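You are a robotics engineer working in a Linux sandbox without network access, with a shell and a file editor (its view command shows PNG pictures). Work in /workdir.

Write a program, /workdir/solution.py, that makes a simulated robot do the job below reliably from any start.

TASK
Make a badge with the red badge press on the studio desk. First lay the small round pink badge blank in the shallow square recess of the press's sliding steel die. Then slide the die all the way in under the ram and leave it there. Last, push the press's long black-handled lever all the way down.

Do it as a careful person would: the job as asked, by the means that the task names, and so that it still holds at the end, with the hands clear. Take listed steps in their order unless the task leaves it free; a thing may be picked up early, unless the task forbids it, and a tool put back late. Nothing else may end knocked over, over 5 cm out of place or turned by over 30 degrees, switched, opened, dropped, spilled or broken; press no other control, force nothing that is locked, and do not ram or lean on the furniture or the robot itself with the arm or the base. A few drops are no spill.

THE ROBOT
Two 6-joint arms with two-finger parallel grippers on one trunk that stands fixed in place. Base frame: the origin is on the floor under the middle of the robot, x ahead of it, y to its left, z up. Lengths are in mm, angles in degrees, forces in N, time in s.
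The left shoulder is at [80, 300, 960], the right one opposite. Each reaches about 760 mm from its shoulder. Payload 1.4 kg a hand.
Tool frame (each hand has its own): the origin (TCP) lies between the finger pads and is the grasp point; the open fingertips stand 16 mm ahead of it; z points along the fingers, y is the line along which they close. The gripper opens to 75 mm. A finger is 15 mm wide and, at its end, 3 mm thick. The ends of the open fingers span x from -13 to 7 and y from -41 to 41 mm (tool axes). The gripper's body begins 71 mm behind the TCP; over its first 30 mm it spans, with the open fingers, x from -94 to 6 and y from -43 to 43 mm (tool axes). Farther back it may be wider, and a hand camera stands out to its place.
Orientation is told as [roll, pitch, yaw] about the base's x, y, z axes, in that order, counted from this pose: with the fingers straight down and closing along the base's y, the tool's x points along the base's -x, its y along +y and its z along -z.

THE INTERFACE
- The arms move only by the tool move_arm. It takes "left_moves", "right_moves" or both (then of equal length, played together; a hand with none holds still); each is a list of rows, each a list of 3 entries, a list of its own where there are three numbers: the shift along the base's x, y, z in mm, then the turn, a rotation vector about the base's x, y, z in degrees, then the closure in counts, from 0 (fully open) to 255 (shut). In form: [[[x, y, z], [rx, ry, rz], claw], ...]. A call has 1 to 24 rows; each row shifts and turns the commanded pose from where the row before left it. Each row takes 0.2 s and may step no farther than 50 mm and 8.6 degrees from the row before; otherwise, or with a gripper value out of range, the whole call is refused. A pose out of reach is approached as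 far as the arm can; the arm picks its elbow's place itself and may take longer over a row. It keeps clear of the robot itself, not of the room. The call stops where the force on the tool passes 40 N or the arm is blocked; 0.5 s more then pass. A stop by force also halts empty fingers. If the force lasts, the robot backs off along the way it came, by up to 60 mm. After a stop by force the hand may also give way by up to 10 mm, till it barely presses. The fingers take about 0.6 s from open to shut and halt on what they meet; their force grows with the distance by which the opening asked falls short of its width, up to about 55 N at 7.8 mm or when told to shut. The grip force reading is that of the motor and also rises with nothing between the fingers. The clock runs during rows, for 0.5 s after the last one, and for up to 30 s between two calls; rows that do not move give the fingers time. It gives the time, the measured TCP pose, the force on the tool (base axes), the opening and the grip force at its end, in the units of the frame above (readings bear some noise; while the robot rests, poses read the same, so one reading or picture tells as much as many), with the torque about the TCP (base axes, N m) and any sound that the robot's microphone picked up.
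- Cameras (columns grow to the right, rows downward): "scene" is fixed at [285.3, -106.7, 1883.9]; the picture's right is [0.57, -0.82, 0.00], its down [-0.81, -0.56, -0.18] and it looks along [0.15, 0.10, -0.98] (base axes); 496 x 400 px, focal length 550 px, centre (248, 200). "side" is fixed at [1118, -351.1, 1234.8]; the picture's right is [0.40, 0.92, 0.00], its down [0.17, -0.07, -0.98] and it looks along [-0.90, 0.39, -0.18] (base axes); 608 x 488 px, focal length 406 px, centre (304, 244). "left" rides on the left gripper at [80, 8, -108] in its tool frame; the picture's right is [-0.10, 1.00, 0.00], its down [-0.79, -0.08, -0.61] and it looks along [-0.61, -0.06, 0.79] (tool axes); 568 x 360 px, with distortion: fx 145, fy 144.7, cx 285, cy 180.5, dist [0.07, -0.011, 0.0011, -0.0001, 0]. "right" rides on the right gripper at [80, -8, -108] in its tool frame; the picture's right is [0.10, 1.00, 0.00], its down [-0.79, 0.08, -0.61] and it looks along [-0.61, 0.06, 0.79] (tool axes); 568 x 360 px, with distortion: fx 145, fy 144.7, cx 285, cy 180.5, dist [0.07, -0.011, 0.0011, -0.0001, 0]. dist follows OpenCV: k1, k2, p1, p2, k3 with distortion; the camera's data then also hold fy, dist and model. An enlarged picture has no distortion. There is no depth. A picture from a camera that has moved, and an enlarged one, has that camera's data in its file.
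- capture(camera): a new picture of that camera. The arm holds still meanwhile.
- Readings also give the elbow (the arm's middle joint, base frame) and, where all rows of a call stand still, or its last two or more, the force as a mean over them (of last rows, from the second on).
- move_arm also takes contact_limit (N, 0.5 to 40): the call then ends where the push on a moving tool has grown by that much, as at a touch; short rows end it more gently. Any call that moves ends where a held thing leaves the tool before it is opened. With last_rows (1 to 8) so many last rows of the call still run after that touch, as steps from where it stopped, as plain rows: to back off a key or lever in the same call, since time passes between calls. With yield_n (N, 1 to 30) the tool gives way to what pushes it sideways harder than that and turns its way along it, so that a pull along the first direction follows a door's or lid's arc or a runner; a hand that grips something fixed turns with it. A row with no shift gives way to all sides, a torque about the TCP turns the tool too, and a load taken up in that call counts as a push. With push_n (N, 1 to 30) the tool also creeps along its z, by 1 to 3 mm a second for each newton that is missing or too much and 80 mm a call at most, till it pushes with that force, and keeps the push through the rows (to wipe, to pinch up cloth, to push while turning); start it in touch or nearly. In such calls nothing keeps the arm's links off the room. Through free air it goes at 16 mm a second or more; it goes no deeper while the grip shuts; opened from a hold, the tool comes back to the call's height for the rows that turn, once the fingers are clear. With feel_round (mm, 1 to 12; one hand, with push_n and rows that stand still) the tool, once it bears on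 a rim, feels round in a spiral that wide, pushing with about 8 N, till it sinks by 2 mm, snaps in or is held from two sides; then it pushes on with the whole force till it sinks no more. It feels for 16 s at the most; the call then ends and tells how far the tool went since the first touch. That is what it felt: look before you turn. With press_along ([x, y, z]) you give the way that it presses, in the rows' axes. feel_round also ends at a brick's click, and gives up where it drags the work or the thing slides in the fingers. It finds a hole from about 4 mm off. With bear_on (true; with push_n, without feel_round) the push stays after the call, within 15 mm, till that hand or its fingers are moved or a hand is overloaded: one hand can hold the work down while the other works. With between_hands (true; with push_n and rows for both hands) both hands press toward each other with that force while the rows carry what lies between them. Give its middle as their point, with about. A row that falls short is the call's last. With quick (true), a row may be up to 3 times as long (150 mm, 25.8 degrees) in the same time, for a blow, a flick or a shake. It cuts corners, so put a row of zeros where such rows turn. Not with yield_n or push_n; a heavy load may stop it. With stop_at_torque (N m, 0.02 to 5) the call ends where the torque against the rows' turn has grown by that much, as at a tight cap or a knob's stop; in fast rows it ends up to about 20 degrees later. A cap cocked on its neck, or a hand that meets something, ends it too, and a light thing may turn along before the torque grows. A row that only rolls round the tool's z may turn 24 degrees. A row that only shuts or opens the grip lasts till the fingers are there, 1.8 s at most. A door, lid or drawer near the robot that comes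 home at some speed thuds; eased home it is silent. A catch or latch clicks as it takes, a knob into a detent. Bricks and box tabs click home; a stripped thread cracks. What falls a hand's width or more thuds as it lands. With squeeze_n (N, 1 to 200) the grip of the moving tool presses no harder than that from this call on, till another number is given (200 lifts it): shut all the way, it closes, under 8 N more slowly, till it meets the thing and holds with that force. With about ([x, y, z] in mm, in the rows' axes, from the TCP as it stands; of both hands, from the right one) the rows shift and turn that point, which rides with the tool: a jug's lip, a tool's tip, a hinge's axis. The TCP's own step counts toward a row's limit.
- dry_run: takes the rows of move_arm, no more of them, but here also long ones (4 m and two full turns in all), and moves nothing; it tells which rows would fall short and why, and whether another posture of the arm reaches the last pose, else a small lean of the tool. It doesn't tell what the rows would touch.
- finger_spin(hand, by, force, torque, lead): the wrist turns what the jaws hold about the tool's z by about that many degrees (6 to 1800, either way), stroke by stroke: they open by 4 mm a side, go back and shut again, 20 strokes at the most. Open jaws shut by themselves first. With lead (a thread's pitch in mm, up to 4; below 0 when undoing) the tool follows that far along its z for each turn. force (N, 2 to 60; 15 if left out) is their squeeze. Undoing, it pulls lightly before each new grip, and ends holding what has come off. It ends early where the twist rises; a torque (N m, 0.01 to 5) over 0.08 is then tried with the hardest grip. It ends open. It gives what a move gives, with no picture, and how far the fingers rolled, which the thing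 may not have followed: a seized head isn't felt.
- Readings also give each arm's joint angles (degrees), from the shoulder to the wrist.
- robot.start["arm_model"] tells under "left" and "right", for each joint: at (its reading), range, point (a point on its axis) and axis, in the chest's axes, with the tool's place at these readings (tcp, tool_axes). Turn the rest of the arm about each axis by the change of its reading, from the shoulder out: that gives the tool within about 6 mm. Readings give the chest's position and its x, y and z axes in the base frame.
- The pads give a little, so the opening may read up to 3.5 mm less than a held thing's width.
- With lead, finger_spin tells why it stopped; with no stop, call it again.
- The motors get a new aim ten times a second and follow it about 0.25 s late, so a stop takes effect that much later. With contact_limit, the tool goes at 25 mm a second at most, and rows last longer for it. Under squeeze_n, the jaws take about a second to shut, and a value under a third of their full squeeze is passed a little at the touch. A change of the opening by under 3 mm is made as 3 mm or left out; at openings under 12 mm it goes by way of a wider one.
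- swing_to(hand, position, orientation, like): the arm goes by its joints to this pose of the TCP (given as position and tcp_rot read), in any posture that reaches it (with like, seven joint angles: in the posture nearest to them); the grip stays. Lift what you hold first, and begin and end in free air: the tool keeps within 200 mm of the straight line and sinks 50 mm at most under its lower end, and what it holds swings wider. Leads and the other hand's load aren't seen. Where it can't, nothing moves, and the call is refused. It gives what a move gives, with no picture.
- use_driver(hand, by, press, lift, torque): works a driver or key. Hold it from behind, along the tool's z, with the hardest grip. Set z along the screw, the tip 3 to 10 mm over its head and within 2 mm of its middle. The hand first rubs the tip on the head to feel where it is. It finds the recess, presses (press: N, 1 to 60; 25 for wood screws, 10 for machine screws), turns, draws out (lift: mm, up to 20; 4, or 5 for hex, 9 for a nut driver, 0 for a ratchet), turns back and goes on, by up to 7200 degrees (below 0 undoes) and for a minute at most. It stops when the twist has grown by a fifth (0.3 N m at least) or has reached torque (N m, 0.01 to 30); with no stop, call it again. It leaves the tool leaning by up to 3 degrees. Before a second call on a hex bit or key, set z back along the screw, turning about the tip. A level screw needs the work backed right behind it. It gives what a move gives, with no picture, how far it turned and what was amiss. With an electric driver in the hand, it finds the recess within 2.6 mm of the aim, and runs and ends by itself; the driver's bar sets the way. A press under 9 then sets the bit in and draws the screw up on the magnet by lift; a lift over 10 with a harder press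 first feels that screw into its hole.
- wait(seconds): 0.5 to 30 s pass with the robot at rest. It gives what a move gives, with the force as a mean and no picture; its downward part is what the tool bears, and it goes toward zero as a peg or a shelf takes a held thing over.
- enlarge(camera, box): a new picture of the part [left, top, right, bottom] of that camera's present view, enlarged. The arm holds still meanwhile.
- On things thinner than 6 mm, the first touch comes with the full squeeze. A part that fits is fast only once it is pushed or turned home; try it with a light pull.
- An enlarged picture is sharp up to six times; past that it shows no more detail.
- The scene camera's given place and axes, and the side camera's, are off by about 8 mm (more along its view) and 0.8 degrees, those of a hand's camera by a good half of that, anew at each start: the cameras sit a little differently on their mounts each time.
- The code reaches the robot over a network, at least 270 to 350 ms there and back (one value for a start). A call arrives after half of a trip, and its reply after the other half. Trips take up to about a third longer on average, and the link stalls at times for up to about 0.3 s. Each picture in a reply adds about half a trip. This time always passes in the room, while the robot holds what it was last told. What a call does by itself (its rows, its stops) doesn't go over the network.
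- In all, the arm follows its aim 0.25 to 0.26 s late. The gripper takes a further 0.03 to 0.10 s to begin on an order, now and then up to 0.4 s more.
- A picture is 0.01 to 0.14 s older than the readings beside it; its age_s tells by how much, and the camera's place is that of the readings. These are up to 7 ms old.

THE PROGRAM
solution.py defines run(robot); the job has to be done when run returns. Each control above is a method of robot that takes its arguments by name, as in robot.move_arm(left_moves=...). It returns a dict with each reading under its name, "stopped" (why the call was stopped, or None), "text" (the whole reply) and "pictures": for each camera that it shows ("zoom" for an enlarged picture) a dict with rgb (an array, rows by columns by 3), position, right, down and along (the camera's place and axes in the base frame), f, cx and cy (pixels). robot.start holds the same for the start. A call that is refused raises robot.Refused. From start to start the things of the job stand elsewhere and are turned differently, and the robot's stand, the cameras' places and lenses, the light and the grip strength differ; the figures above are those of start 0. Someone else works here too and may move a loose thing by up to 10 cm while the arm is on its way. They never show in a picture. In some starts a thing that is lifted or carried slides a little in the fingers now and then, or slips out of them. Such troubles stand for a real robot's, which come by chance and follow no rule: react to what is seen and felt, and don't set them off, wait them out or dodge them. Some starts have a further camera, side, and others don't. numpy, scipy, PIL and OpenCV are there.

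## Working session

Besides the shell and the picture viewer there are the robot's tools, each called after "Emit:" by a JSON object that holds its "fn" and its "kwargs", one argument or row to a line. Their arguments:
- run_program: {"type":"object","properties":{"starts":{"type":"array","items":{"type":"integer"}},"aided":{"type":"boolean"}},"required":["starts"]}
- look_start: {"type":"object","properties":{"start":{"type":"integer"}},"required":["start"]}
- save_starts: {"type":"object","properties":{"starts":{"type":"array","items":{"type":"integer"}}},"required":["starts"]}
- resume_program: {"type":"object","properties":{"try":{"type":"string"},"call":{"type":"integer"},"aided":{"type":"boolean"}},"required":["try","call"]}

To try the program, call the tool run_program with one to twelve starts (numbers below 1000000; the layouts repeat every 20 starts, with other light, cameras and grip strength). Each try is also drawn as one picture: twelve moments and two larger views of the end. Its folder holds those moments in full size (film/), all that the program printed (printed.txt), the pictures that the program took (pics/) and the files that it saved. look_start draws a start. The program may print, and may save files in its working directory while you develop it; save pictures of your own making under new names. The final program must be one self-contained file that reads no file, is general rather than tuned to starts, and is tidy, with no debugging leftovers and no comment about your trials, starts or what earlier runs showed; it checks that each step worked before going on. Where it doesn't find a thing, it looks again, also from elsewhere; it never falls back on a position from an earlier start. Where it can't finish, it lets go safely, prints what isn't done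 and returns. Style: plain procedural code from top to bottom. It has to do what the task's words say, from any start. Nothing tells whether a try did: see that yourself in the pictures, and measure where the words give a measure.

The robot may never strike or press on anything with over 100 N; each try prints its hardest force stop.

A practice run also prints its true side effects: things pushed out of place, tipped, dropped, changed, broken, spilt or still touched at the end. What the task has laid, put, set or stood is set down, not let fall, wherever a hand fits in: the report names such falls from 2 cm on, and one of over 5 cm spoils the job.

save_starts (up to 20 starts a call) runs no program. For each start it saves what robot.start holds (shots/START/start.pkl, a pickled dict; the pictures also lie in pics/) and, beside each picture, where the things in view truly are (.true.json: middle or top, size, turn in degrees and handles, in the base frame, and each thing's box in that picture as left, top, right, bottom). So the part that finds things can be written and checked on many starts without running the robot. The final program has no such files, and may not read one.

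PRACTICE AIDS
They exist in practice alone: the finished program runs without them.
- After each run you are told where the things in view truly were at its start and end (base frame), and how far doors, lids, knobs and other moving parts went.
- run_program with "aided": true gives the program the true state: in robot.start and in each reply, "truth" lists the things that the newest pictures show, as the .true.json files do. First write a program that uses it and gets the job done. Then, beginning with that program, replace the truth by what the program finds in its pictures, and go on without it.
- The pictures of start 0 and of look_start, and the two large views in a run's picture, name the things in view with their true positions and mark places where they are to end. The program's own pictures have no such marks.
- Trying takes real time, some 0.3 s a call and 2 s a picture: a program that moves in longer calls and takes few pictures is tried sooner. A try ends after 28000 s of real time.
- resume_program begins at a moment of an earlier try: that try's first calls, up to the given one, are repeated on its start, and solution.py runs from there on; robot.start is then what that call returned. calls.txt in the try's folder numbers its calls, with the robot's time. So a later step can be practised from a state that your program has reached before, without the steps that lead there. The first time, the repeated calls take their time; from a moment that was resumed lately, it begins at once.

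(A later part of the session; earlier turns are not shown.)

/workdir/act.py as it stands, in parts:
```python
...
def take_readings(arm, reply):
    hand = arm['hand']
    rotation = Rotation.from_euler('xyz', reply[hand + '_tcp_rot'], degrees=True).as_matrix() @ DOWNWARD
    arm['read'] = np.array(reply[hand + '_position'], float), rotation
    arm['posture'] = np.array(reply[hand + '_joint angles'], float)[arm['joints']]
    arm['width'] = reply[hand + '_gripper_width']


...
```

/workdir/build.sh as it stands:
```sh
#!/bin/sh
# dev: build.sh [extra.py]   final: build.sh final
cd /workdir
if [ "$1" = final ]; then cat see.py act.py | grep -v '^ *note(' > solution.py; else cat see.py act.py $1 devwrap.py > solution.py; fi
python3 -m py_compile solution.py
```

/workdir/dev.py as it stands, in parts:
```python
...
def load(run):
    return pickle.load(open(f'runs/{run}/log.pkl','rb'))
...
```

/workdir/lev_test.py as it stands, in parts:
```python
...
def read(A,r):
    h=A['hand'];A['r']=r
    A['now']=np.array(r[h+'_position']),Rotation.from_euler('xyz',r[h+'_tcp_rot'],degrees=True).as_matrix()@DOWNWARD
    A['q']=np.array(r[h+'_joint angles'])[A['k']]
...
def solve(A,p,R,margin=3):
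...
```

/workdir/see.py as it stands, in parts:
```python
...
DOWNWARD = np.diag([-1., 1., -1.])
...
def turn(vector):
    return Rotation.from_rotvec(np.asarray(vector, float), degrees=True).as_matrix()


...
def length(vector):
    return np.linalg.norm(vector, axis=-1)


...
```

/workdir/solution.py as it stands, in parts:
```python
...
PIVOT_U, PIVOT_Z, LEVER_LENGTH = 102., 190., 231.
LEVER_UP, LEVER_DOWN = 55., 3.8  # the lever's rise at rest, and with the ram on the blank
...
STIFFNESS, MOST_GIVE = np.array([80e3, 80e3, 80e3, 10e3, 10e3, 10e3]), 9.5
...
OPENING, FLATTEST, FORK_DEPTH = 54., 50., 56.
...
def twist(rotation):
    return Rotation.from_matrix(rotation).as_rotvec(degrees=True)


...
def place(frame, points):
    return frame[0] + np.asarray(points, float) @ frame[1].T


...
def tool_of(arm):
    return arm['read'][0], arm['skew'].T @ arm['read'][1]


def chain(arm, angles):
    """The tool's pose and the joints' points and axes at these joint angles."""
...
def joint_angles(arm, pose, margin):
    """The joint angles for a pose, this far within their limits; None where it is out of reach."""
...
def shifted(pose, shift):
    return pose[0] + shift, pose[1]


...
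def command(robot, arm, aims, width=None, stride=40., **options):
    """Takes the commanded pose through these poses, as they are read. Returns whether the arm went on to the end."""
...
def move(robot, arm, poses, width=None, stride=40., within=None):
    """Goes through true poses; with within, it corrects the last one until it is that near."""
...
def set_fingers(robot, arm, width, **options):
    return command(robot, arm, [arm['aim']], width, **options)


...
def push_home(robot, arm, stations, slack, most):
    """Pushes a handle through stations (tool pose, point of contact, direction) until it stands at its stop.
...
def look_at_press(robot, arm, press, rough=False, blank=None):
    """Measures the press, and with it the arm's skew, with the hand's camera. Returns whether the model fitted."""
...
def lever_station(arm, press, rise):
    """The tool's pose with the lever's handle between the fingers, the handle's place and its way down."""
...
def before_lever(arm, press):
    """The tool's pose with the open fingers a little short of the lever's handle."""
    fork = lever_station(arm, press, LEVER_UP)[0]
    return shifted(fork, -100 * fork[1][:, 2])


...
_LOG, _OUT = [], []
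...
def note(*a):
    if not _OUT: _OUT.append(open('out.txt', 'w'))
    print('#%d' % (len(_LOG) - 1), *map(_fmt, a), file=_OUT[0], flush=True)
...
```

```bash
cd /workdir && for s in 302 322 301 311; do echo == $s; grep -E "bear|RESULT|!!| stop force" runs/052_start$s/out.txt | sed 's/\(\.[0-9]\)[0-9]\([] ]\)/\1\2/g' | cut -c1-170 | awk '/bear|RESULT|!!/{print}' | (if [ $s = 322 ]; then grep -B1 RESULT | grep -v '^--'; else cat; fi); done
```

```text
== 302
#86 bear 16.0 True F [-3.2 1.5 20.0] eq 20.1 dq [-0.1 2.5 4.0 4.4 -4.7 1.5] moved [1.9 -1.0 3.6] [-0.0 -0.4 -0.1] 30.20
#87 bear 16.6 True F [-3.7 1.2 18.9] eq 18.5 dq [0.1 2.4 3.6 4.5 -4.9 1.6] moved [1.6 -0.5 3.7] [0.1 -0.1 -0.1] 30.20
#88 bear 17.3 True F [-1.9 -0.2 18.1] eq 17.8 dq [0.1 2.4 3.8 4.7 -5.1 1.8] moved [0.9 -0.2 3.5] [0.2 0.3 -0.1] 30.20
#89 bear 18.0 True F [-2.1 1.3 19.3] eq 18.7 dq [-0.0 2.5 3.9 4.9 -5.1 1.7] moved [0.4 -0.5 3.3] [0.3 0.6 -0.2] 30.20
#90 bear 18 True F [-1.8 1.0 19.3] eq 18.9 dq [0.0 2.7 3.7 5.1 -5.3 1.7] moved [0.4 -0.5 3.2] [0.3 0.6 -0.2] 30.20
#94 RESULT 18 0 eq 18.9 z -99998.0 -0.00
== 322
#81 bear 18 True F [-2.2 -2.5 18.3] eq 18.1 dq [0.0 2.8 3.8 5.4 -5.0 1.6] moved [-2.9 -0.6 -1.0] [-0.4 1.6 -0.4] 30.90
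#85 RESULT 18 0 eq 18.1 z 784.0 -0.00
#105 bear 20 True F [3.1 1.2 19.0] eq 19.5 dq [0.0 3.1 4.2 6.7 -5.8 2.1] moved [-1.4 -1.9 1.6] [-0.3 -0.1 -0.3] 30.90
#109 RESULT 20 0 eq 19.5 z 784.0 -0.00
#128 bear 22 True F [3.1 1.8 19.6] eq 20.3 dq [-0.0 3.3 4.6 7.5 -6.4 2.2] moved [-4.6 -1.9 -4.0] [-0.5 0.7 -0.3] 30.90
#132 RESULT 22 0 eq 20.3 z 784.0 -0.00
#155 bear 24 True F [0.8 0.7 18.4] eq 18.1 dq [0.0 3.6 5.0 7.3 -6.8 2.3] moved [-0.2 -1.2 2.1] [-0.2 0.7 -0.2] 31.30
#159 RESULT 24 0 eq 18.1 z 784.0 -0.00
#181 bear 26 True F [2.0 -0.5 23.8] eq 24.5 dq [0.1 3.9 5.5 8.4 -7.4 2.5] moved [-1.9 -0.6 -0.3] [-0.3 0.5 -0.1] 30.90
#185 RESULT 26 0 eq 24.5 z 784.0 -0.00
#205 bear 28 True F [3.5 -0.7 25.1] eq 25.9 dq [-0.0 4.4 6.0 9.4 -7.8 2.7] moved [-4.7 -0.8 -3.3] [-0.4 0.9 -0.2] 30.70
#209 RESULT 28 0 eq 25.9 z 784.0 -0.00
#229 bear 30 True F [0.6 -0.2 28.0] eq 28.6 dq [0.0 4.6 6.2 9.5 -8.5 2.8] moved [-5.6 -0.7 -3.8] [-0.4 1.6 -0.4] 31.10
#233 RESULT 30 0 eq 28.6 z 784.0 -0.00
#256 bear 32 True F [3.8 -1.6 26.0] eq 27.3 dq [0.0 4.5 6.2 9.5 -8.3 2.9] moved [-1.8 -1.3 -0.1] [-0.3 0.5 -0.2] 31.10
#260 RESULT 32 0 eq 27.3 z 784.0 -0.00
#280 bear 34 True F [3.3 -2.0 24.4] eq 25.3 dq [0.0 4.5 5.9 9.7 -8.2 2.8] moved [-4.7 -1.0 -3.4] [-0.8 1.0 -0.2] 31.50
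#284 RESULT 34 0 eq 25.3 z 784.0 -0.00
#304 bear 36 True F [2.3 -0.4 24.7] eq 25.1 dq [0.0 4.6 6.2 9.5 -8.3 2.7] moved [-5.5 0.0 -3.6] [-0.1 1.6 -0.1] 31.50
#308 RESULT 36 0 eq 25.1 z 784.0 -0.00
#328 bear 38 True F [2.7 -2.0 25.5] eq 26.0 dq [0.2 4.4 6.1 9.5 -8.2 2.9] moved [-5.5 -0.2 -3.2] [-0.2 1.3 -0.2] 31.50
#332 RESULT 38 0 eq 26.0 z 784.0 -0.00
== 301
#62   !! ["left hand out of reach, approached as far as the arm can: row 1 (row 1: the arm can't take that pose from this posture; short by 0.0 mm and "]
#86 bear 16.0 True F [-3.6 -0.7 15.2] eq 15.4 dq [-0.0 5.1 3.7 4.3 -3.7 1.2] moved [-1.4 -0.2 0.7] [0.0 0.4 -0.0] 30.70
#87 bear 24.0 True F [-1.0 -1.4 23.7] eq 23.1 dq [-0.0 7.6 4.9 6.9 -5.6 1.9] moved [-4.8 0.1 -2.7] [0.0 1.3 -0.0] 30.90
#88 bear 32.0 True F [-1.7 -0.9 27.0] eq 26.5 dq [-0.0 8.9 6.3 9.0 -7.0 2.1] moved [-6.2 0.1 -8.1] [0.1 2.1 -0.1] 31.20
#89 bear 40.0 True F [-0.8 -1.8 28.4] eq 27.6 dq [-0.0 9.5 6.2 8.7 -6.9 2.0] moved [-6.2 0.1 -8.3] [0.1 2.0 -0.1] 31.20
#90 bear 40 True F [-2.3 -1.3 28.0] eq 26.8 dq [-0.0 9.1 7.0 7.9 -6.9 2.0] moved [-6.6 0.0 -8.3] [0.2 2.5 -0.1] 30.90
#94 RESULT 40 0 eq 26.8 z 784.0 -0.00
#110 bear 16.0 True F [-2.2 0.9 16.4] eq 14.3 dq [-0.0 5.0 3.4 3.4 -3.6 1.1] moved [-0.2 -0.2 0.5] [0.0 -0.0 0.1] 17.20
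#111 bear 24.0 True F [-2.9 -0.5 23.1] eq 21.2 dq [-0.1 7.1 5.1 4.4 -5.5 1.9] moved [-3.2 -0.7 -2.4] [-0.0 1.1 0.0] 17.20
#112 bear 32.0 True F [-2.6 -0.1 28.1] eq 25.7 dq [-0.0 8.8 6.2 6.1 -7.2 2.3] moved [-5.3 -0.6 -8.4] [0.0 2.1 -0.0] 17.20
#113 bear 40.0 True F [-5.8 1.0 29.1] eq 25.5 dq [-0.0 9.4 6.3 5.9 -7.1 2.2] moved [-5.3 -0.3 -8.7] [0.0 2.2 0.0] 17.20
#114   !! ['stopped in row 3 (left hand): the arm was blocked; the commanded pose is now the measured one']
#114 bear 40 False F [-2.3 -1.4 5.0] eq 7.5 dq [-0.0 0.0 -0.0 0.0 -0.0 0.0] moved [1.7 1.2 10.2] [0.8 -0.8 0.2] 17.20
#118 RESULT 40 20 eq 7.5 z 784.0 -0.00
#134 bear 16.0 True F [-4.1 -0.4 16.0] eq 15.0 dq [-0.1 4.6 3.5 1.2 -3.5 1.1] moved [0.2 -1.5 1.1] [-0.1 0.2 -0.1] 17.20
#135 bear 24.0 True F [-1.7 0.5 23.0] eq 23.6 dq [-0.2 7.0 4.3 2.6 -5.5 1.9] moved [-0.6 -2.8 -0.8] [-0.1 0.4 -0.2] 17.20
#136 bear 32.0 True F [-3.5 1.3 30.4] eq 30.5 dq [-0.0 8.8 5.9 3.3 -7.6 2.7] moved [-3.0 -3.4 -8.0] [-0.0 1.4 -0.3] 17.20
#137   !! ['stopped in row 3 (left hand): the arm was blocked; the commanded pose is now the measured one']
#137 bear 40.0 False F [-3.8 -0.3 4.5] eq 6.7 dq [0.0 0.1 -0.1 0.1 -0.0 0.0] moved [2.5 -0.2 11.1] [0.9 -1.2 0.0] 17.20
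#141 RESULT 40 40 eq 6.7 z -99998.0 -0.00
== 311
#112 bear 16.0 True F [-5.2 -0.5 17.0] eq 17.4 dq [-0.1 5.4 6.2 6.2 -3.4 2.1] moved [-3.0 -1.0 -1.1] [0.0 1.5 -0.1] 31.10
#113 bear 24.0 True F [-5.3 0.4 17.8] eq 18.1 dq [-0.0 5.3 7.5 6.3 -3.8 2.3] moved [-4.6 -1.3 -1.7] [-0.0 2.9 -0.2] 31.10
#114 bear 32.0 True F [-1.5 -0.0 18.5] eq 18.8 dq [-0.0 5.8 6.9 7.2 -4.0 2.2] moved [-5.6 -1.1 -2.4] [-0.0 3.8 -0.2] 31.30
#115   !! ['stopped in row 3 (left hand): the arm was blocked (hand on something outside); the commanded pose is now the measured one']
#115 bear 40.0 False F [-3.2 0.2 8.4] eq 8.3 dq [-0.0 -0.0 0.2 -0.1 -0.0 -0.0] moved [11.2 3.0 45.0] [1.7 -3.0 0.0] 30.90
#119 RESULT 40 0 eq 8.3 z 784.0 -0.00
#138 bear 16.0 True F [6.5 0.9 13.5] eq 16.4 dq [-0.1 7.8 0.1 12.0 -2.9 3.1] moved [0.7 -1.7 1.5] [0.1 -1.6 -0.8] 17.20
#139   !! ['stopped in row 4 (left hand): the arm was blocked; the commanded pose is now the measured one']
#139 bear 24.0 False F [-4.9 -0.4 5.2] eq 6.1 dq [-0.0 0.0 -0.1 0.0 -0.0 -0.0] moved [10.9 0.3 33.1] [0.8 -7.9 -0.6] 17.20
#143 RESULT 40 20 eq 6.1 z 784.0 -0.00
#159 bear 16.0 True F [-5.8 -0.5 16.9] eq 14.6 dq [-0.1 5.6 4.5 4.9 -3.5 2.6] moved [-0.5 -0.4 0.6] [0.1 0.4 -0.1] 17.40
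#160   !! ['stopped in row 8 (left hand): the arm was blocked; the commanded pose is now the measured one']
#160 bear 24.0 False F [-3.9 -0.2 5.1] eq 6.7 dq [0.0 -0.1 0.2 -0.2 0.0 -0.0] moved [3.0 0.6 20.0] [1.9 -1.2 -0.9] 17.20
#164 RESULT 40 40 eq 6.7 z 784.0 -0.00
#180 bear 16.0 True F [-12.3 -1.9 14.9] eq 12.2 dq [-0.0 5.0 5.1 2.2 -3.6 2.5] moved [-0.1 -0.0 0.8] [0.1 0.6 -0.0] 17.40
#181 bear 24.0 True F [-13.7 -1.2 21.2] eq 17.4 dq [-0.1 7.0 8.2 2.6 -5.3 3.9] moved [-1.7 -0.7 -2.1] [0.3 2.2 -0.6] 17.20
#182   !! ['stopped in row 4 (left hand): the arm was blocked; the commanded pose is now the measured one']
#182 bear 32.0 False F [-2.7 0.0 5.8] eq 6.8 dq [0.0 -0.1 0.2 -0.1 0.0 -0.0] moved [0.9 1.2 15.9] [1.6 1.0 -0.7] 17.20
#186 RESULT 40 60 eq 6.8 z 784.0 -0.00
```

```bash
cd /workdir && cat > t44.py <<'E'
import pickle,sys,numpy as np
L=pickle.load(open(f'runs/{sys.argv[1]}/log.pkl','rb'))
for i in range(int(sys.argv[2]),int(sys.argv[3])):
    n,k,r=L[i]
    if 'clock' not in r: continue
    t={t['name']:t for t in r.get('truth') or []}
    print(i,n[:4],len(k.get('left_moves',[])),r['clock'],t.get('badge press lever',{}).get('now'),t.get('badge press ram',{}).get('now'),t.get('badge blank',{}).get('centre'),t.get('badge blank',{}).get('tilt'),r['left_contact_force'],[l for l in r['text'].split('\n') if not l.startswith(('left','right','chest','clock'))])
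E
python3 t44.py 052_start302 72 96; grep -E "station| stop force" runs/052_start302/out.txt | tail -16; python3 t44.py 052_start322 66 86;  python3 t44.py 052_start301 134 143; python3 -c "
import pickle
L=pickle.load(open('runs/052_start302/log.pkl','rb'))
print(L[90][2]['text']); print(L[94][2]['truth'])"
```

```text
72 move 2 104.7 26.2 13.8 [475.0, 300.0, 784.0] 0 [2.0, 0.1, 8.5] []
73 move 2 106.1 32.5 17.1 [475.0, 300.0, 784.0] 0 [-3.1, 0.3, 6.5] []
74 move 2 107.3 38.7 20.4 [475.0, 300.0, 784.0] 0 [-2.9, 0.2, 10.1] []
75 move 2 108.6 44.8 23.6 [475.0, 300.0, 784.0] 0 [-6.0, -1.6, 10.8] []
76 move 2 109.8 50.8 26.8 [475.0, 300.0, 784.0] 0 [-4.1, -0.4, 11.9] []
77 move 3 111.3 51.1 26.9 [475.0, 300.0, 784.0] 0 [-5.6, -1.2, 15.1] []
78 move 3 112.7 51.1 27.0 [475.0, 300.0, 784.0] 0 [-3.0, -1.2, 18.1] []
79 move 3 114.2 51.2 27.0 [475.0, 300.0, 784.0] 0 [-4.3, -0.7, 19.3] []
80 move 3 115.7 51.2 27.0 [475.0, 300.0, 784.0] 0 [-5.4, -0.7, 21.5] []
81 move 3 117.2 51.2 27.0 [475.0, 300.0, 784.0] 0 [-6.4, -1.0, 24.1] []
82 move 3 118.7 51.2 27.0 [475.0, 300.0, 784.0] 0 [-4.4, 0.6, 26.5] []
83 move 3 120.2 51.2 27.0 [475.0, 300.0, 784.0] 0 [-9.3, 1.3, 30.6] []
84 move 3 121.7 51.2 27.0 [475.0, 300.0, 784.0] 0 [-8.9, 1.3, 32.2] []
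85 move 3 123.1 51.3 27.0 [475.0, 300.0, 784.0] 0 [-6.4, 0.2, 34.0] []
86 move 6 125.2 51.2 27.0 [475.0, 300.0, 784.0] 0 [-3.2, 1.5, 20.0] []
87 move 3 126.6 51.2 27.0 [475.0, 300.0, 784.0] 0 [-3.7, 1.2, 18.9] []
88 move 3 128.1 51.1 27.0 [475.0, 300.0, 784.0] 0 [-1.9, -0.2, 18.1] []
89 move 3 129.6 51.2 27.0 [475.0, 300.0, 784.0] 0 [-2.1, 1.3, 19.3] []
90 move 3 131.0 51.2 27.0 [475.0, 300.0, 784.0] 0 [-1.8, 1.0, 19.3] []
91 move 3 132.7 51.1 26.9 [475.0, 300.0, 784.0] 0 [-4.0, 0.4, 14.6] []
92 move 24 138.4 7.0 3.7 [475.0, 300.0, 784.0] 0 [0.5, 1.0, -2.0] []
93 move 8 140.9 -0.0 0.0 [475.0, 300.0, 784.0] 0 [-0.8, 0.1, -2.0] []
94 wait 0 144.7 -0.0 0.0 [25550.0, -57500.0, -99998.0] 0 [-2.6, -0.1, -2.1] []
95 move 11 147.8 -0.0 0.0 [25550.0, -57500.0, -99998.0] 0 [0.5, -0.4, 3.4] []
#70 station force 4.27 behind 5.09 off [5.57 -0.37 2.11]
#71 station force 4.88 behind 3.58 off [4.31 0.25 1.51]
#72 station force 5.31 behind 4.18 off [2.68 0.18 3.34]
#73 station force 5.81 behind 1.93 off [-0.53 0.69 2.27]
#74 station force 6.04 behind 1.02 off [-3.40 0.81 1.98]
#75 station force 6.17 behind 0.87 off [-5.10 1.02 1.73]
#76 station force 6.27 behind 1.68 off [-6.09 0.93 2.09]
#77 stop force 8.47 behind 0.16 off [-6.49 0.93 0.59]
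#78 stop force 10.47 behind -0.26 off [-6.69 0.63 0.19]
#79 stop force 12.47 behind -2.50 off [-7.39 0.33 -2.01]
#80 stop force 14.47 behind -3.69 off [-7.29 0.23 -3.21]
#81 stop force 16.47 behind -4.23 off [-7.89 0.23 -3.71]
#82 stop force 18.47 behind -6.33 off [-9.59 0.23 -5.71]
#83 stop force 20.47 behind -6.84 off [-9.69 0.33 -6.21]
#84 stop force 22.47 behind -7.27 off [-10.19 0.23 -6.61]
#85 stop force 24.47 behind -7.57 off [-10.19 -0.17 -6.91]
66 move 2 95.6 8.7 4.6 [476.0, 300.0, 784.0] 0 [2.2, 0.7, 3.8] []
67 move 2 96.8 14.9 7.9 [476.0, 300.0, 784.0] 0 [5.2, -0.4, 5.5] []
68 move 2 98.0 20.5 10.8 [476.0, 300.0, 784.0] 0 [4.9, 0.0, 7.4] []
69 move 2 99.3 25.6 13.5 [476.0, 300.0, 784.0] 0 [1.9, 0.2, 5.4] []
70 move 2 100.5 31.6 16.7 [476.0, 300.0, 784.0] 0 [0.5, 0.7, 9.8] []
71 move 2 101.8 38.3 20.2 [476.0, 300.0, 784.0] 0 [-1.8, 0.6, 10.1] []
72 move 2 103.0 44.9 23.7 [476.0, 300.0, 784.0] 0 [-4.3, -0.3, 9.0] []
73 move 2 104.2 50.7 26.8 [476.0, 300.0, 784.0] 0 [-3.5, -0.7, 10.9] []
74 move 4 105.9 51.1 26.9 [476.0, 300.0, 784.0] 0 [-4.1, -0.8, 15.7] []
75 move 3 107.3 51.1 27.0 [476.0, 300.0, 784.0] 0 [-5.4, -1.4, 18.1] []
76 move 3 108.7 51.2 27.0 [476.0, 300.0, 784.0] 0 [-4.3, -1.8, 18.1] []
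77 move 4 110.4 51.1 27.0 [476.0, 300.0, 784.0] 0 [-3.9, 0.1, 15.9] []
78 move 3 111.8 51.1 27.0 [476.0, 300.0, 784.0] 0 [-1.1, 0.5, 17.4] []
79 move 3 113.3 51.1 27.0 [476.0, 300.0, 784.0] 0 [-1.6, 0.7, 17.4] []
80 move 3 114.7 51.1 27.0 [476.0, 300.0, 784.0] 0 [-3.0, -1.6, 17.8] []
81 move 3 116.2 51.1 27.0 [476.0, 300.0, 784.0] 0 [-2.2, -2.5, 18.3] []
82 move 3 117.6 51.1 26.9 [476.0, 300.0, 784.0] 0 [-4.0, 0.5, 13.9] []
83 move 24 123.3 6.7 3.5 [476.0, 300.0, 784.0] 0 [-0.2, 0.9, -3.3] []
84 move 8 125.8 -0.0 0.0 [476.0, 300.0, 784.0] 0 [-3.0, -0.5, -2.2] []
85 wait 0 129.6 -0.0 0.0 [476.0, 300.0, 784.0] 0 [-3.4, -0.1, -1.7] []
134 move 5 219.8 51.1 27.0 [548.0, -124.0, 784.0] 0 [-3.2, 2.6, 16.0] ['stops so far: 1']
135 move 6 221.9 51.2 27.0 [548.0, -124.0, 784.0] 0 [-0.8, 1.6, 23.0] ['stops so far: 1']
136 move 6 224.0 51.2 27.0 [548.0, -124.0, 784.0] 0 [-1.5, 3.5, 30.4] ['stops so far: 1']
137 move 3 225.5 49.0 25.9 [548.0, -124.0, 784.0] 0 [-2.9, 2.5, 4.5] ['stops so far: 2', 'stopped in row 3 (left hand): the arm was blocked; the commanded pose is now the measured one']
138 move 6 227.6 51.1 26.9 [548.0, -124.0, 784.0] 0 [-2.5, 2.7, 14.6] ['stops so far: 2']
139 move 24 233.3 4.0 2.1 [548.0, -124.0, 784.0] 0 [3.8, -3.0, 3.9] ['stops so far: 2']
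140 move 5 235.3 -0.0 0.0 [548.0, -124.0, 784.0] 0 [3.6, -3.7, 3.1] ['stops so far: 2']
141 wait 0 239.2 -0.0 0.0 [-22592.0, -58725.0, -99998.0] 0 [-1.0, 0.5, 0.5] ['stops so far: 2']
142 move 11 242.3 -0.0 0.0 [-22592.0, -58725.0, -99998.0] 0 [3.7, -4.0, 2.6] ['stops so far: 2']
clock: 131.0
left_position: [317.9, 270.2, 898.9]
left_tcp_rot: [18.1, -0.2, -90.1]
left_contact_force: [-1.8, 1.0, 19.3]
left_mean force: [-1.76, 1.14, 19.15]
left_ft_torque: [-0.27, -0.01, -0.16]
left_gripper_width: 30.2
left_grasp_force: 2.2
left_joint angles: [19.5, -12.9, 0.0, 137.4, 38.3, 95.7, -71.4]
left_elbow: [22.9, 312.9, 1217.2]
right_position: [398.1, -299.3, 884.4]
right_tcp_rot: [-0.3, -0.2, 0.6]
right_contact_force: [-0.2, -0.8, -0.5]
right_mean force: [0.03, 0.2, -0.17]
right_ft_torque: [-0.01, -0.01, 0.0]
right_gripper_width: 75.1
right_grasp_force: 0.0
right_joint angles: [0.3, 26.8, 0.0, 93.3, 59.7, 90.3, -0.2]
right_elbow: [199.1, -298.9, 1196.1]
left joints allow a turn about the tool's z of: [40.0, -210.0]
chest position: [-0.3, -0.1, 960.1]
chest axes: [[1.0, 0.0, 0.0002], [0.0, 1.0, 0.0001], [-0.0002, -0.0001, 1.0]]
[{'name': 'badge blank', 'centre': [25550.0, -57500.0, -99998.0], 'size': [39.0, 39.0, 4.0], 'yaw': 111.0, 'tilt': 0, 'foot_top_z': [-100000.0, -99995.0]}, {'name': 'badge press die cup', 'top': [475.0, 300.0, 782.0], 'size': [41.0, 41.0], 'yaw': -90.0}, {'name': 'badge press die', 'centre': [471.0, 300.0, 774.0], 'handles': [[420.0, 300.0, 797.0]], 'moves': 'slides', 'axis': [1.0, 0.0, 0.0], 'now': 115.0, 'shut_open': [0.0, 115.0]}, {'name': 'badge press lever', 'centre': [439.0, 300.0, 1084.0], 'handles': [[410.0, 300.0, 1125.0]], 'moves': 'turns', 'axis': [0.0, -1.0, 0.0], 'pivot': [542.0, 300.0, 935.0], 'now': -0.0, 'shut_open': [0.0, 55.0]}, {'name': 'badge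 press ram', 'centre': [475.0, 300.0, 845.0], 'moves': 'slides', 'axis': [0.0, 0.0, -1.0], 'now': 0.0, 'shut_open': [0.0, 29.0]}, {'name': 'badge press', 'centre': [440.0, 300.0, 840.0], 'size': [150.0, 280.0, 190.0], 'yaw': -90.0, 'tilt': 0, 'foot_top_z': [745.0, 935.0]}, {'name': 'keyboard pitch wheel', 'centre': [521.0, 492.0, 804.0], 'handles': [[521.0, 492.0, 819.0]], 'moves': 'turns', 'axis': [-1.0, 0.0, 0.0], 'pivot': [521.0, 492.0, 803.0], 'now': -0.0, 'shut_open': [-40.0, 40.0]}, {'name': 'keyboard modulation wheel', 'centre': [542.0, 492.0, 804.0], 'handles': [[542.0, 492.0, 819.0]], 'moves': 'turns', 'axis': [-1.0, 0.0, 0.0], 'pivot': [542.0, 492.0, 803.0], 'now': -0.0, 'shut_open': [-40.0, 40.0]}, {'name': 'c two key', 'centre': [570.0, 488.0, 798.0], 'handles': [[572.0, 447.0, 804.0]], 'moves': 'slides', 'axis': [0.0, 0.0, -1.0], 'now': -0.0, 'shut_open': [0.0, 9.0]}, {'name': 'plectrum', 'centre': [290.0, 161.0, 746.0], 'size': [23.0, 27.0, 1.0], 'yaw': -90.0, 'tilt': 0, 'foot_top_z': [745.0, 746.0]}, {'name': 'd two key', 'centre': [595.0, 481.0, 798.0], 'handles': [[596.0, 447.0, 804.0]], 'moves': 'slides', 'axis': [0.0, 0.0, -1.0], 'now': -0.0, 'shut_open': [0.0, 9.0]}, {'name': 'c sharp two key', 'centre': [584.0, 519.0, 804.0], 'handles': [[584.0, 492.0, 814.0]], 'moves': 'slides', 'axis': [0.0, 0.0, -1.0], 'now': -0.0, 'shut_open': [0.0, 9.0]}, {'name': 'e two key', 'centre': [620.0, 488.0, 798.0], 'handles': [[619.0, 447.0, 804.0]], 'moves': 'slides', 'axis': [0.0, 0.0, -1.0], 'now': -0.0, 'shut_open': [0.0, 9.0]}, {'name': 'd sharp two key', 'centre': [607.0, 519.0, 804.0], 'handles': [[607.0, 492.0, 814.0]], 'moves': 'slides', 'axis': [0.0, 0.0, -1.0], 'now': -0.0, 'shut_open': [0.0, 9.0]}, {'name': 'f two key', 'centre': [641.0, 488.0, 798.0], 'handles':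 [[643.0, 447.0, 804.0]], 'moves': 'slides', 'axis': [0.0, 0.0, -1.0], 'now': -0.0, 'shut_open': [0.0, 9.0]}, {'name': 'g two key', 'centre': [666.0, 481.0, 798.0], 'handles': [[666.0, 447.0, 804.0]], 'moves': 'slides', 'axis': [0.0, 0.0, -1.0], 'now': -0.0, 'shut_open': [0.0, 9.0]}]
```

```bash
cd /workdir && cat > mk_res.py <<'E'
"""mk_res.py RUN extra.py : solution.py that goes on from the state saved before the lever step"""
import pickle,sys,base64,subprocess,numpy as np
run,extra=sys.argv[1:3]
call,arm,press=pickle.load(open(f'runs/{run}/state.pkl','rb'))[:3]
arm['lens']=dict(arm['lens']); shape=arm['lens']['rgb'].shape; arm['lens']['rgb']=None
def plain(x):
    if isinstance(x,np.ndarray): return ('nd',x.tolist())
    if isinstance(x,dict): return {k:plain(v) for k,v in x.items()}
    if isinstance(x,tuple): return ('tu',[plain(v) for v in x])
    if isinstance(x,list): return [plain(v) for v in x]
    if isinstance(x,np.generic): return x.item()
    return x
press['clutter']=press['clutter'][:5]
open('_res.py','w').write(open(extra).read()+f'''

def _back(x):
    if isinstance(x, tuple): return np.array(x[1]) if x[0] == 'nd' else tuple(map(_back, x[1]))
    if isinstance(x, dict): return {{k: _back(v) for k, v in x.items()}}
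    return x
def run(robot):
    arm, press = _back({plain(arm)!r}), _back({plain(press)!r})
    arm['lens']['rgb'] = np.zeros({shape}, np.uint8)
    push_lever(robot, arm, press)
''')
subprocess.run(['./build.sh','_res.py']); print('resume',run,'at call',call)
E
cat > x_cpl.py <<'E'


def _truth(robot):
    r = robot.wait(seconds=3)
    t = {t['name']: t for t in r['truth']}
    return t.get('badge blank', {}).get('centre', [0, 0, -1])[2], t.get('badge press lever', {}).get('now'), t.get('badge press', {}).get('centre')


def _aim(arm, point, force, most):
    tool, points, axes = chain(arm, arm['posture'])
    give = np.degrees(np.cross(axes, point - arm['read'][0] + tool[0] - points) @ force / STIFFNESS)
    give *= most / max(np.abs(give).max(), most)
    after = chain(arm, arm['posture'] + give)[0]
    return (arm['read'][0] + after[0] - tool[0], after[1] @ tool[1].T @ arm['read'][1]), give


def _bear(robot, arm, press, f, e, lat, way, p0, most=9.):
    point = place(arm['read'], [-lat, 0, -FORK_DEPTH]) - e * press['frame'][1][:, 0]
    aim, give = _aim(arm, point, f * way, most)
    went = command(robot, arm, [aim] * 2, stride=10.)
    r = _LOG[-1][2]
    F, T = np.array(r['left_contact_force']), np.array(r['left_ft_torque'])
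    pivot = place(press['frame'], [PIVOT_U, 0, PIVOT_Z])
    M = (np.cross(arm['read'][0] - pivot, F) + 1000 * T) @ press['frame'][1][:, 1]
    a, a0 = [joint_angles(arm, (p[0], arm['skew'].T @ p[1]), 0.) for p in (arm['aim'], arm['read'])]
    t = {t['name']: t for t in r['truth']}
    note('bear', f, e, went, 'F', F @ press['frame'][1], 'eq', M / 231, 'dq', a - a0 if a is not None else None, 'mv', (arm['read'][0] - p0[0]) @ press['frame'][1], twist(arm['read'][1] @ p0[1].T) @ press['frame'][1], t['badge press lever']['now'], arm['posture'][2])
    return went


def push_lever(robot, arm, press):
    axes = press['frame'][1]
    below = shifted(before_lever(arm, press), axes @ [-70, 0, -70])
    move(robot, arm, [shifted(tool_of(arm), axes @ [-40, 0, 80]), below], 72)
    move(robot, arm, [before_lever(arm, press)], within=5.)
    look_at_press(robot, arm, press, rough=True)
    stations = [lever_station(arm, press, rise) for rise in np.linspace(LEVER_UP, LEVER_DOWN, 10)[1:]]
    fork, before = lever_station(arm, press, LEVER_UP)[0], before_lever(arm, press)
    move(robot, arm, [before, fork], stride=15., within=6.)
    set_fingers(robot, arm, 30, squeeze_n=200)
    push_home(robot, arm, stations, 25., 18.)
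    pose, handle, way = stations[-1]
    set_fingers(robot, arm, 0)
    p0 = arm['read']
    note('pitch', np.degrees(np.arccos(-tool_of(arm)[1][2, 2])), arm['width'], _LOG[-1][2]['left_grasp_force'])
    for f, e in PLAN:
        if not _bear(robot, arm, press, f, e, 0, way, p0): break
    command(robot, arm, [_aim(arm, arm['read'][0], 10 * way, 9.)[0]], 30, stride=10.)
    back = [pose for pose, *_ in stations[::-1] if pose[0][2] > arm['read'][0][2]] + [fork]
    command(robot, arm, [(pose[0], arm['skew'] @ pose[1]) for pose in back], 72, 12., squeeze_n=200)
    print(_truth(robot))

PLAN = [(16, 40), (22, 40), (28, 40), (34, 40), (34, 55), (34, 70), (34, 85), (34, 100), (34, 115), (34, 130)]
E
python3 mk_res.py 052_start311 x_cpl.py
```

```text
resume 052_start311 at call 93
```

Emit:
{"fn": "resume_program", "kwargs": {
  "try": "052_start311",
  "call": 93,
  "aided": true
}}

```text
start 311: the program ran to its end; ended at 193 s after 25 calls; force stops 0; side effects: none; picture: runs/053_start311/film.png
truly, at the start (base frame, mm): badge blank middle [628.0, 181.0, 747.0], turned 128.0 degrees; badge press die cup top [573.0, -78.0, 782.0], turned -135.0 degrees; badge press die middle [570.0, -75.0, 774.0], slid to 0.0 (shut 0.0, open 115.0); badge press lever middle [628.0, -133.0, 1084.0], turned to -0.0 degrees (shut 0.0, open 55.0); plectrum middle [425.0, -126.0, 746.0], turned -135.0 degrees; badge press ram middle [654.0, -159.0, 845.0], slid to 0.0 (shut 0.0, open 29.0); badge press middle [629.0, -134.0, 840.0], turned -135.0 degrees
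truly, at the end (base frame, mm): badge blank middle [654.0, -159.0, 784.0], turned 74.0 degrees; badge press die cup top [654.0, -159.0, 782.0], turned -135.0 degrees; badge press die middle [651.0, -156.0, 774.0], slid to 115.0 (shut 0.0, open 115.0); badge press lever middle [629.0, -134.0, 1084.0], turned to -0.0 degrees (shut 0.0, open 55.0); badge press ram middle [654.0, -159.0, 845.0], slid to 0.0 (shut 0.0, open 29.0); badge press middle [629.0, -134.0, 840.0], turned -135.0 degrees; keyboard pitch wheel middle [822.0, -56.0, 804.0], turned to -0.0 degrees (shut -40.0, open 40.0); keyboard modulation wheel middle [837.0, -71.0, 804.0], turned to -0.0 degrees (shut -40.0, open 40.0); c two key middle [855.0, -93.0, 798.0], slid to -0.0 (shut 0.0, open 9.0); plectrum middle [425.0, -126.0, 746.0], turned -135.0 degrees; d two key middle [867.0, -116.0, 798.0], slid to -0.0 (shut 0.0, open 9.0); c sharp two key middle [886.0, -81.0, 804.0], slid to -0.0 (shut 0.0, open 9.0); e two key middle [890.0, -129.0, 798.0], slid to -0.0 (shut 0.0, open 9.0); d sharp two key middle [902.0, -98.0, 804.0], slid to -0.0 (shut 0.0, open 9.0); f two key middle [904.0, -143.0, 798.0], slid to -0.0 (shut 0.0, open 9.0); g two key middle [917.0, -166.0, 798.0], slid to -0.0 (shut 0.0, open 9.0)
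truly, parts that move: badge press die slides from 0 (shut) to 115 (open) mm: 0 at the start, 0 to 115 on the way, 115 at the end; badge press lever turns from 0 (shut) to 55 (open) degrees: -0 at the start, -0 to 51.2 on the way, -0 at the end; badge press ram slides from 0 (shut) to 29 (open) mm: 0 at the start, 0 to 27 on the way, 0 at the end; keyboard pitch wheel turns from -40 (shut) to 40 (open) degrees: -0 at the start, -0 to -0 on the way, -0 at the end; keyboard modulation wheel turns from -40 (shut) to 40 (open) degrees: -0 at the start, -0 to -0 on the way, -0 at the end; c two key slides from 0 (shut) to 9 (open) mm: -0 at the start, -0 to -0 on the way, -0 at the end; d two key slides from 0 (shut) to 9 (open) mm: -0 at the start, -0 to -0 on the way, -0 at the end; c sharp two key slides from 0 (shut) to 9 (open) mm: -0 at the start, -0 to -0 on the way, -0 at the end
(784.0, -0.0, [629.0, -134.0, 840.0])
```

```bash
cd /workdir && cat > last.sh <<'E'
#!/bin/sh
d=$(ls -d /workdir/runs/* | sort | tail -1); grep -E "${1:-bear|!!|pitch|Error|line}" $d/out.txt | sed 's/\(\.[0-9]\)[0-9]\([] ]\)/\1\2/g' | cut -c1-170
E
chmod +x last.sh; ./last.sh
```

```text
#18 pitch 30.5 17.6 51.00
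#19 bear 16 40 True F [-10.1 -0.0 14.9] eq 13.1 dq [-0.1 4.7 6.4 3.1 -3.5 2.7] mv [-0.5 -0.4 0.7] [0.2 1.0 -0.3] 51.1 44.90
#20 bear 22 40 True F [-4.8 -0.5 21.5] eq 20.3 dq [-0.1 7.3 6.3 5.8 -4.6 3.5] mv [-2.8 -1.7 -3.2] [0.3 2.3 -0.9] 51.2 43.70
#21   !! ['stopped in row 3 (left hand): the arm was blocked; the commanded pose is now the measured one']
#21 bear 28 40 False F [-5.2 -0.8 4.3] eq 6.3 dq [0.0 0.0 0.0 0.0 0.0 0.0] mv [2.3 0.7 19.3] [1.6 0.2 -1.1] 47.4 40.80
```

```bash
cd /workdir && cat > t45.py <<'E'
import pickle,sys,re,glob,numpy as np
exec(open('see.py').read()+open('act.py').read())
def note(*a):pass
np.set_printoptions(precision=1,suppress=True,linewidth=170)
def meas(r): return np.array(r['left_position'],float),Rotation.from_euler('xyz',r['left_tcp_rot'],degrees=True).as_matrix()@DOWNWARD
def ik(arm,pose,a):
    a=a.copy()
    for _ in range(40):
        tool,points,axes=chain(arm,a)
        error=np.r_[pose[0]-tool[0],200*np.radians(twist(pose[1]@tool[1].T))]
        J=np.c_[np.cross(axes,tool[0]-points),200*axes].T
        a+=np.degrees(np.linalg.solve(J.T@J+np.eye(6),J.T@error))
    return a
for run in sys.argv[1:]:
    src,run=run.split(':') if ':' in run else (run,run)
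    call,arm,press=pickle.load(open(f'runs/{src}/state.pkl','rb'))[:3]
    L=pickle.load(open(f'runs/{run}/log.pkl','rb'))
    p,q=arm['aim']; prev=None; best=(0,)
    print(run)
    for i in range(call+1 if src==run else 1,len(L)):
        n,k,r=L[i]
        if n!='move_arm': continue
        # aim re-anchoring in push_home is not modelled by the robot: only stops reset
        P=[]
        for d,w,c in k['left_moves']:
            p,q=p+d,turn(w)@q; P.append((p,q))
        if r['stopped'] and prev is not None:
            row=int(re.search(r'row (\d+)',r['text'].split('stopped')[1])[1])
            take_readings(arm,prev); a0=ik(arm,arm['read'],arm['posture'])
            for j in (row-2,row-1):
                if j>=0: print('  BLOCK',i,'row',j+1,'of',len(P),'dq',ik(arm,P[j],a0)-a0,'dp %.0f'%length(P[j][0]-arm['read'][0]),'rot %.1f'%length(twist(P[j][1]@arm['read'][1].T)),'model',a0-arm['posture'])
            p,q=meas(r)
        else:
            take_readings(arm,r); a0=ik(arm,arm['read'],arm['posture']); dq=ik(arm,(p,q),a0)-a0
            if np.abs(dq).max()>7: print('  ok',i,'dq',dq,'dp %.0f'%length(p-arm['read'][0]),'rot %.1f'%length(twist(q@arm['read'][1].T)),r['left_contact_force'])
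        prev=r
E
python3 t45.py 052_start311:053_start311 052_start301 052_start300 052_start304 | head -70
```

```text
053_start311
  ok 7 dq [-0.3  1.9 -1.4  8.1 -0.8  0.8] dp 44 rot 8.7 [1.4, -1.9, 3.7]
  ok 8 dq [-0.5  2.5 -0.1  7.7 -1.4  1.2] dp 58 rot 10.2 [4.9, -5.1, 6.1]
  ok 9 dq [-0.6  2.9  0.3  7.4 -1.5  1. ] dp 63 rot 10.8 [3.3, -3.0, 6.5]
  ok 10 dq [-0.4  3.1  2.1  7.5 -1.8  1.2] dp 78 rot 12.9 [1.4, -1.6, 9.5]
  ok 16 dq [-0.6  7.2  2.3  2.4 -3.8  0.3] dp 97 rot 12.5 [-6.1, 4.4, 19.3]
  ok 17 dq [-0.6  7.9  3.   3.4 -4.2  0.6] dp 112 rot 14.9 [-7.3, 7.4, 19.8]
  ok 18 dq [-0.5  7.8  3.2  4.7 -4.1  1.7] dp 118 rot 16.4 [-4.2, 3.8, 20.8]
  ok 20 dq [-0.4  9.4  1.8  8.5 -5.4  3.2] dp 133 rot 20.8 [-3.8, 3.0, 21.5]
  BLOCK 21 row 2 of 3 dq [-0.4 11.1  0.8 10.6 -6.1  2.9] dp 148 rot 23.6 model [-0.   0.1 -0.2  0.1 -0.1 -0. ]
  BLOCK 21 row 3 of 3 dq [-0.4 11.1  0.8 10.6 -6.1  2.9] dp 148 rot 23.6 model [-0.   0.1 -0.2  0.1 -0.1 -0. ]
  ok 24 dq [-0.1  3.4 -7.2  0.8  0.6 -0.2] dp 20 rot 3.2 [-4.9, 4.3, -0.6]
052_start301
  ok 85 dq [-2.   6.7  3.5  1.3 -7.1 -1. ] dp 82 rot 13.3 [-4.3, 2.3, 21.2]
  ok 86 dq [-1.6  5.3  3.5  3.9 -7.  -0.3] dp 78 rot 14.5 [-3.1, 2.1, 15.2]
  ok 87 dq [-1.5  7.8  4.7  6.6 -8.6  0.3] dp 110 rot 21.0 [-1.8, -0.3, 23.7]
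  ok 88 dq [-1.6  9.   6.1  8.6 -9.8  0.6] dp 132 rot 25.8 [-1.9, 0.6, 27.0]
  ok 89 dq [-1.6  9.6  5.9  8.5 -9.7  0.5] dp 136 rot 26.1 [-1.9, -0.7, 28.4]
  ok 90 dq [-1.6  9.3  6.7  7.7 -9.8  0.5] dp 136 rot 25.8 [-2.6, 0.7, 28.0]
  ok 111 dq [-1.4  7.4  5.1  4.5 -8.5  0.9] dp 107 rot 19.1 [-2.4, 1.7, 23.1]
  ok 112 dq [ -1.3   9.1   6.1   6.2 -10.    1.4] dp 130 rot 23.9 [-2.0, 1.8, 28.1]
  ok 113 dq [-1.3  9.7  6.2  6.  -9.9  1.2] dp 134 rot 24.2 [-3.3, 4.9, 29.1]
  BLOCK 114 row 2 of 3 dq [ -1.3   9.8   6.1   6.  -10.    1.2] dp 135 rot 24.2 model [-0.   0.1 -0.2  0.  -0.  -0. ]
  BLOCK 114 row 3 of 3 dq [ -1.3   9.8   6.1   6.  -10.    1.2] dp 135 rot 24.2 model [-0.   0.1 -0.2  0.  -0.  -0. ]
  BLOCK 137 row 2 of 3 dq [ 0.4  7.3  6.2  2.  -6.6  3.2] dp 110 rot 17.3 model [ 0.   0.  -0.1  0.1 -0.   0. ]
  BLOCK 137 row 3 of 3 dq [ 0.4  7.3  6.2  2.  -6.6  3.2] dp 110 rot 17.3 model [ 0.   0.  -0.1  0.1 -0.   0. ]
052_start300
  ok 81 dq [-0.4  2.8 -0.3  7.  -0.8  0.7] dp 51 rot 9.6 [3.1, -2.4, 6.0]
  ok 92 dq [-0.4  8.7  4.8  6.1 -5.6  0.9] dp 119 rot 20.4 [-2.4, 2.9, 22.8]
  ok 93 dq [-0.4  9.7  4.6  7.4 -6.1  1.1] dp 128 rot 22.7 [0.4, -0.1, 25.7]
  ok 94 dq [-0.4 10.   4.5  7.  -6.2  0.9] dp 128 rot 22.5 [-2.5, 3.0, 24.5]
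  BLOCK 95 row 2 of 3 dq [-0.5 11.3  2.3  8.4 -6.4  0.5] dp 128 rot 23.0 model [ 0.1 -0.1  0.2 -0.2 -0.   0. ]
  BLOCK 95 row 3 of 3 dq [-0.5 11.3  2.3  8.4 -6.4  0.5] dp 128 rot 23.0 model [ 0.1 -0.1  0.2 -0.2 -0.   0. ]
  ok 98 dq [ 0.2  3.6 -7.4 -0.3  2.2 -0.1] dp 27 rot 4.6 [1.5, -2.0, 2.0]
  ok 100 dq [  0.3   4.8 -10.7   0.4   2.4  -0.5] dp 35 rot 5.9 [-6.7, 8.4, -4.1]
  ok 101 dq [  0.6   4.5 -11.5   1.    2.7  -0.7] dp 41 rot 6.4 [8.3, -9.9, 3.4]
  ok 102 dq [  0.5   4.3 -12.4   1.4   2.4  -0.7] dp 48 rot 7.0 [3.6, -4.0, 0.9]
  ok 103 dq [  0.4   4.5 -12.7   1.3   2.1  -0.6] dp 49 rot 7.1 [-3.6, 3.0, -3.4]
  ok 104 dq [  0.4   4.6 -13.    1.7   2.1  -0.6] dp 48 rot 6.9 [0.9, -0.6, -0.3]
  ok 105 dq [ 0.3  2.9 -8.8  4.4  2.1  0.3] dp 21 rot 2.4 [2.5, -2.8, 0.7]
  ok 121 dq [ 0.6  3.   6.7  7.9 -3.9  3.5] dp 100 rot 18.4 [4.7, -2.8, 23.2]
  ok 122 dq [ 0.5  2.9  7.1  8.3 -4.2  3.6] dp 105 rot 19.1 [4.6, -4.7, 23.4]
  ok 123 dq [ 0.6  2.8  7.2  8.8 -4.1  3.7] dp 108 rot 19.7 [5.7, -4.8, 22.7]
  ok 126 dq [  0.    6.3 -13.4   1.3   2.2  -0.9] dp 38 rot 6.3 [-9.9, 11.2, -5.3]
  ok 128 dq [ -0.    6.5 -13.7   2.4   2.2  -0.9] dp 33 rot 5.3 [0.7, -1.0, 2.9]
  ok 129 dq [  0.    6.4 -13.8   2.4   2.2  -0.9] dp 34 rot 5.4 [-4.6, 5.1, -1.9]
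  ok 130 dq [-0.   4.  -7.9  3.6  2.5 -0. ] dp 11 rot 2.5 [0.3, -0.5, 1.5]
  ok 145 dq [ 0.   4.2  7.7 -2.  -4.4  1.9] dp 84 rot 11.0 [-7.7, 6.3, 23.4]
  BLOCK 146 row 2 of 3 dq [ 0.   6.2  4.8 -0.2 -4.6  1.8] dp 88 rot 11.9 model [ 0.1  0.1 -0.   0.   0.1 -0.1]
  BLOCK 146 row 3 of 3 dq [ 0.   6.2  4.8 -0.2 -4.6  1.8] dp 88 rot 11.9 model [ 0.1  0.1 -0.   0.   0.1 -0.1]
  BLOCK 169 row 2 of 3 dq [ 0.1  7.   6.  -1.4 -5.8  2.3] dp 103 rot 13.2 model [ 0.   0.  -0.1  0.1  0.1 -0. ]
  BLOCK 169 row 3 of 3 dq [ 0.1  7.   6.  -1.4 -5.8  2.3] dp 103 rot 13.2 model [ 0.   0.  -0.1  0.1  0.1 -0. ]
052_start304
  ok 84 dq [-0.3  2.4 -3.1  7.5 -0.5  0.7] dp 32 rot 6.8 [1.7, -1.3, 2.4]
  ok 85 dq [-0.3  3.  -2.7  9.2 -0.8  1. ] dp 48 rot 9.6 [-3.6, 3.3, 2.4]
  ok 86 dq [-0.3  4.1 -2.2  9.1 -1.1  1.2] dp 61 rot 11.1 [2.6, -2.5, 7.1]
  ok 87 dq [-0.4  4.1 -1.8  9.4 -1.5  1.5] dp 63 rot 11.9 [3.9, -4.1, 8.2]
  ok 88 dq [-0.3  4.5 -2.3 10.4 -1.9  1.6] dp 66 rot 12.8 [2.0, -2.1, 6.0]
  ok 89 dq [-0.4  5.3 -2.   9.7 -2.2  1.6] dp 71 rot 13.2 [-1.2, 2.2, 10.0]
  ok 90 dq [-0.4  5.6 -1.5  7.5 -2.7  1.6] dp 69 rot 12.0 [-3.2, 4.3, 9.2]
  ok 93 dq [-0.4  7.2  0.4  7.6 -3.9  1.3] dp 98 rot 15.7 [-0.9, -1.4, 16.6]
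  ok 94 dq [-0.4  8.   1.   8.6 -4.2  1.4] dp 112 rot 18.1 [-2.0, 2.4, 18.1]
  ok 95 dq [-0.5  8.3  1.7  8.9 -4.6  1.4] dp 121 rot 19.5 [-3.1, 2.3, 19.7]
  ok 96 dq [-0.4  7.7  1.   9.7 -4.8  1.8] dp 113 rot 19.2 [-5.0, 4.8, 15.9]
  ok 97 dq [-0.5  8.1  1.8 10.3 -5.1  2. ] dp 122 rot 20.9 [-1.4, 0.8, 18.8]
  ok 98 dq [-0.5  8.7  1.5 10.6 -5.4  2. ] dp 126 rot 21.6 [-5.5, 4.1, 19.0]
  ok 99 dq [-0.5  9.   1.4 10.7 -5.7  1.9] dp 127 rot 22.0 [-3.7, 3.8, 19.5]
  ok 100 dq [-0.5 10.1 -0.1 11.8 -5.9  1.8] dp 130 rot 22.7 [-5.0, 4.1, 18.6]
  ok 101 dq [-0.4  8.9 -5.1  9.8 -4.1  1.1] dp 83 rot 14.3 [-5.5, 4.9, 13.2]
  ok 108 dq [-0.2  1.9 -2.3  7.5 -1.   0.5] dp 33 rot 7.2 [-2.4, 4.0, 1.1]
```

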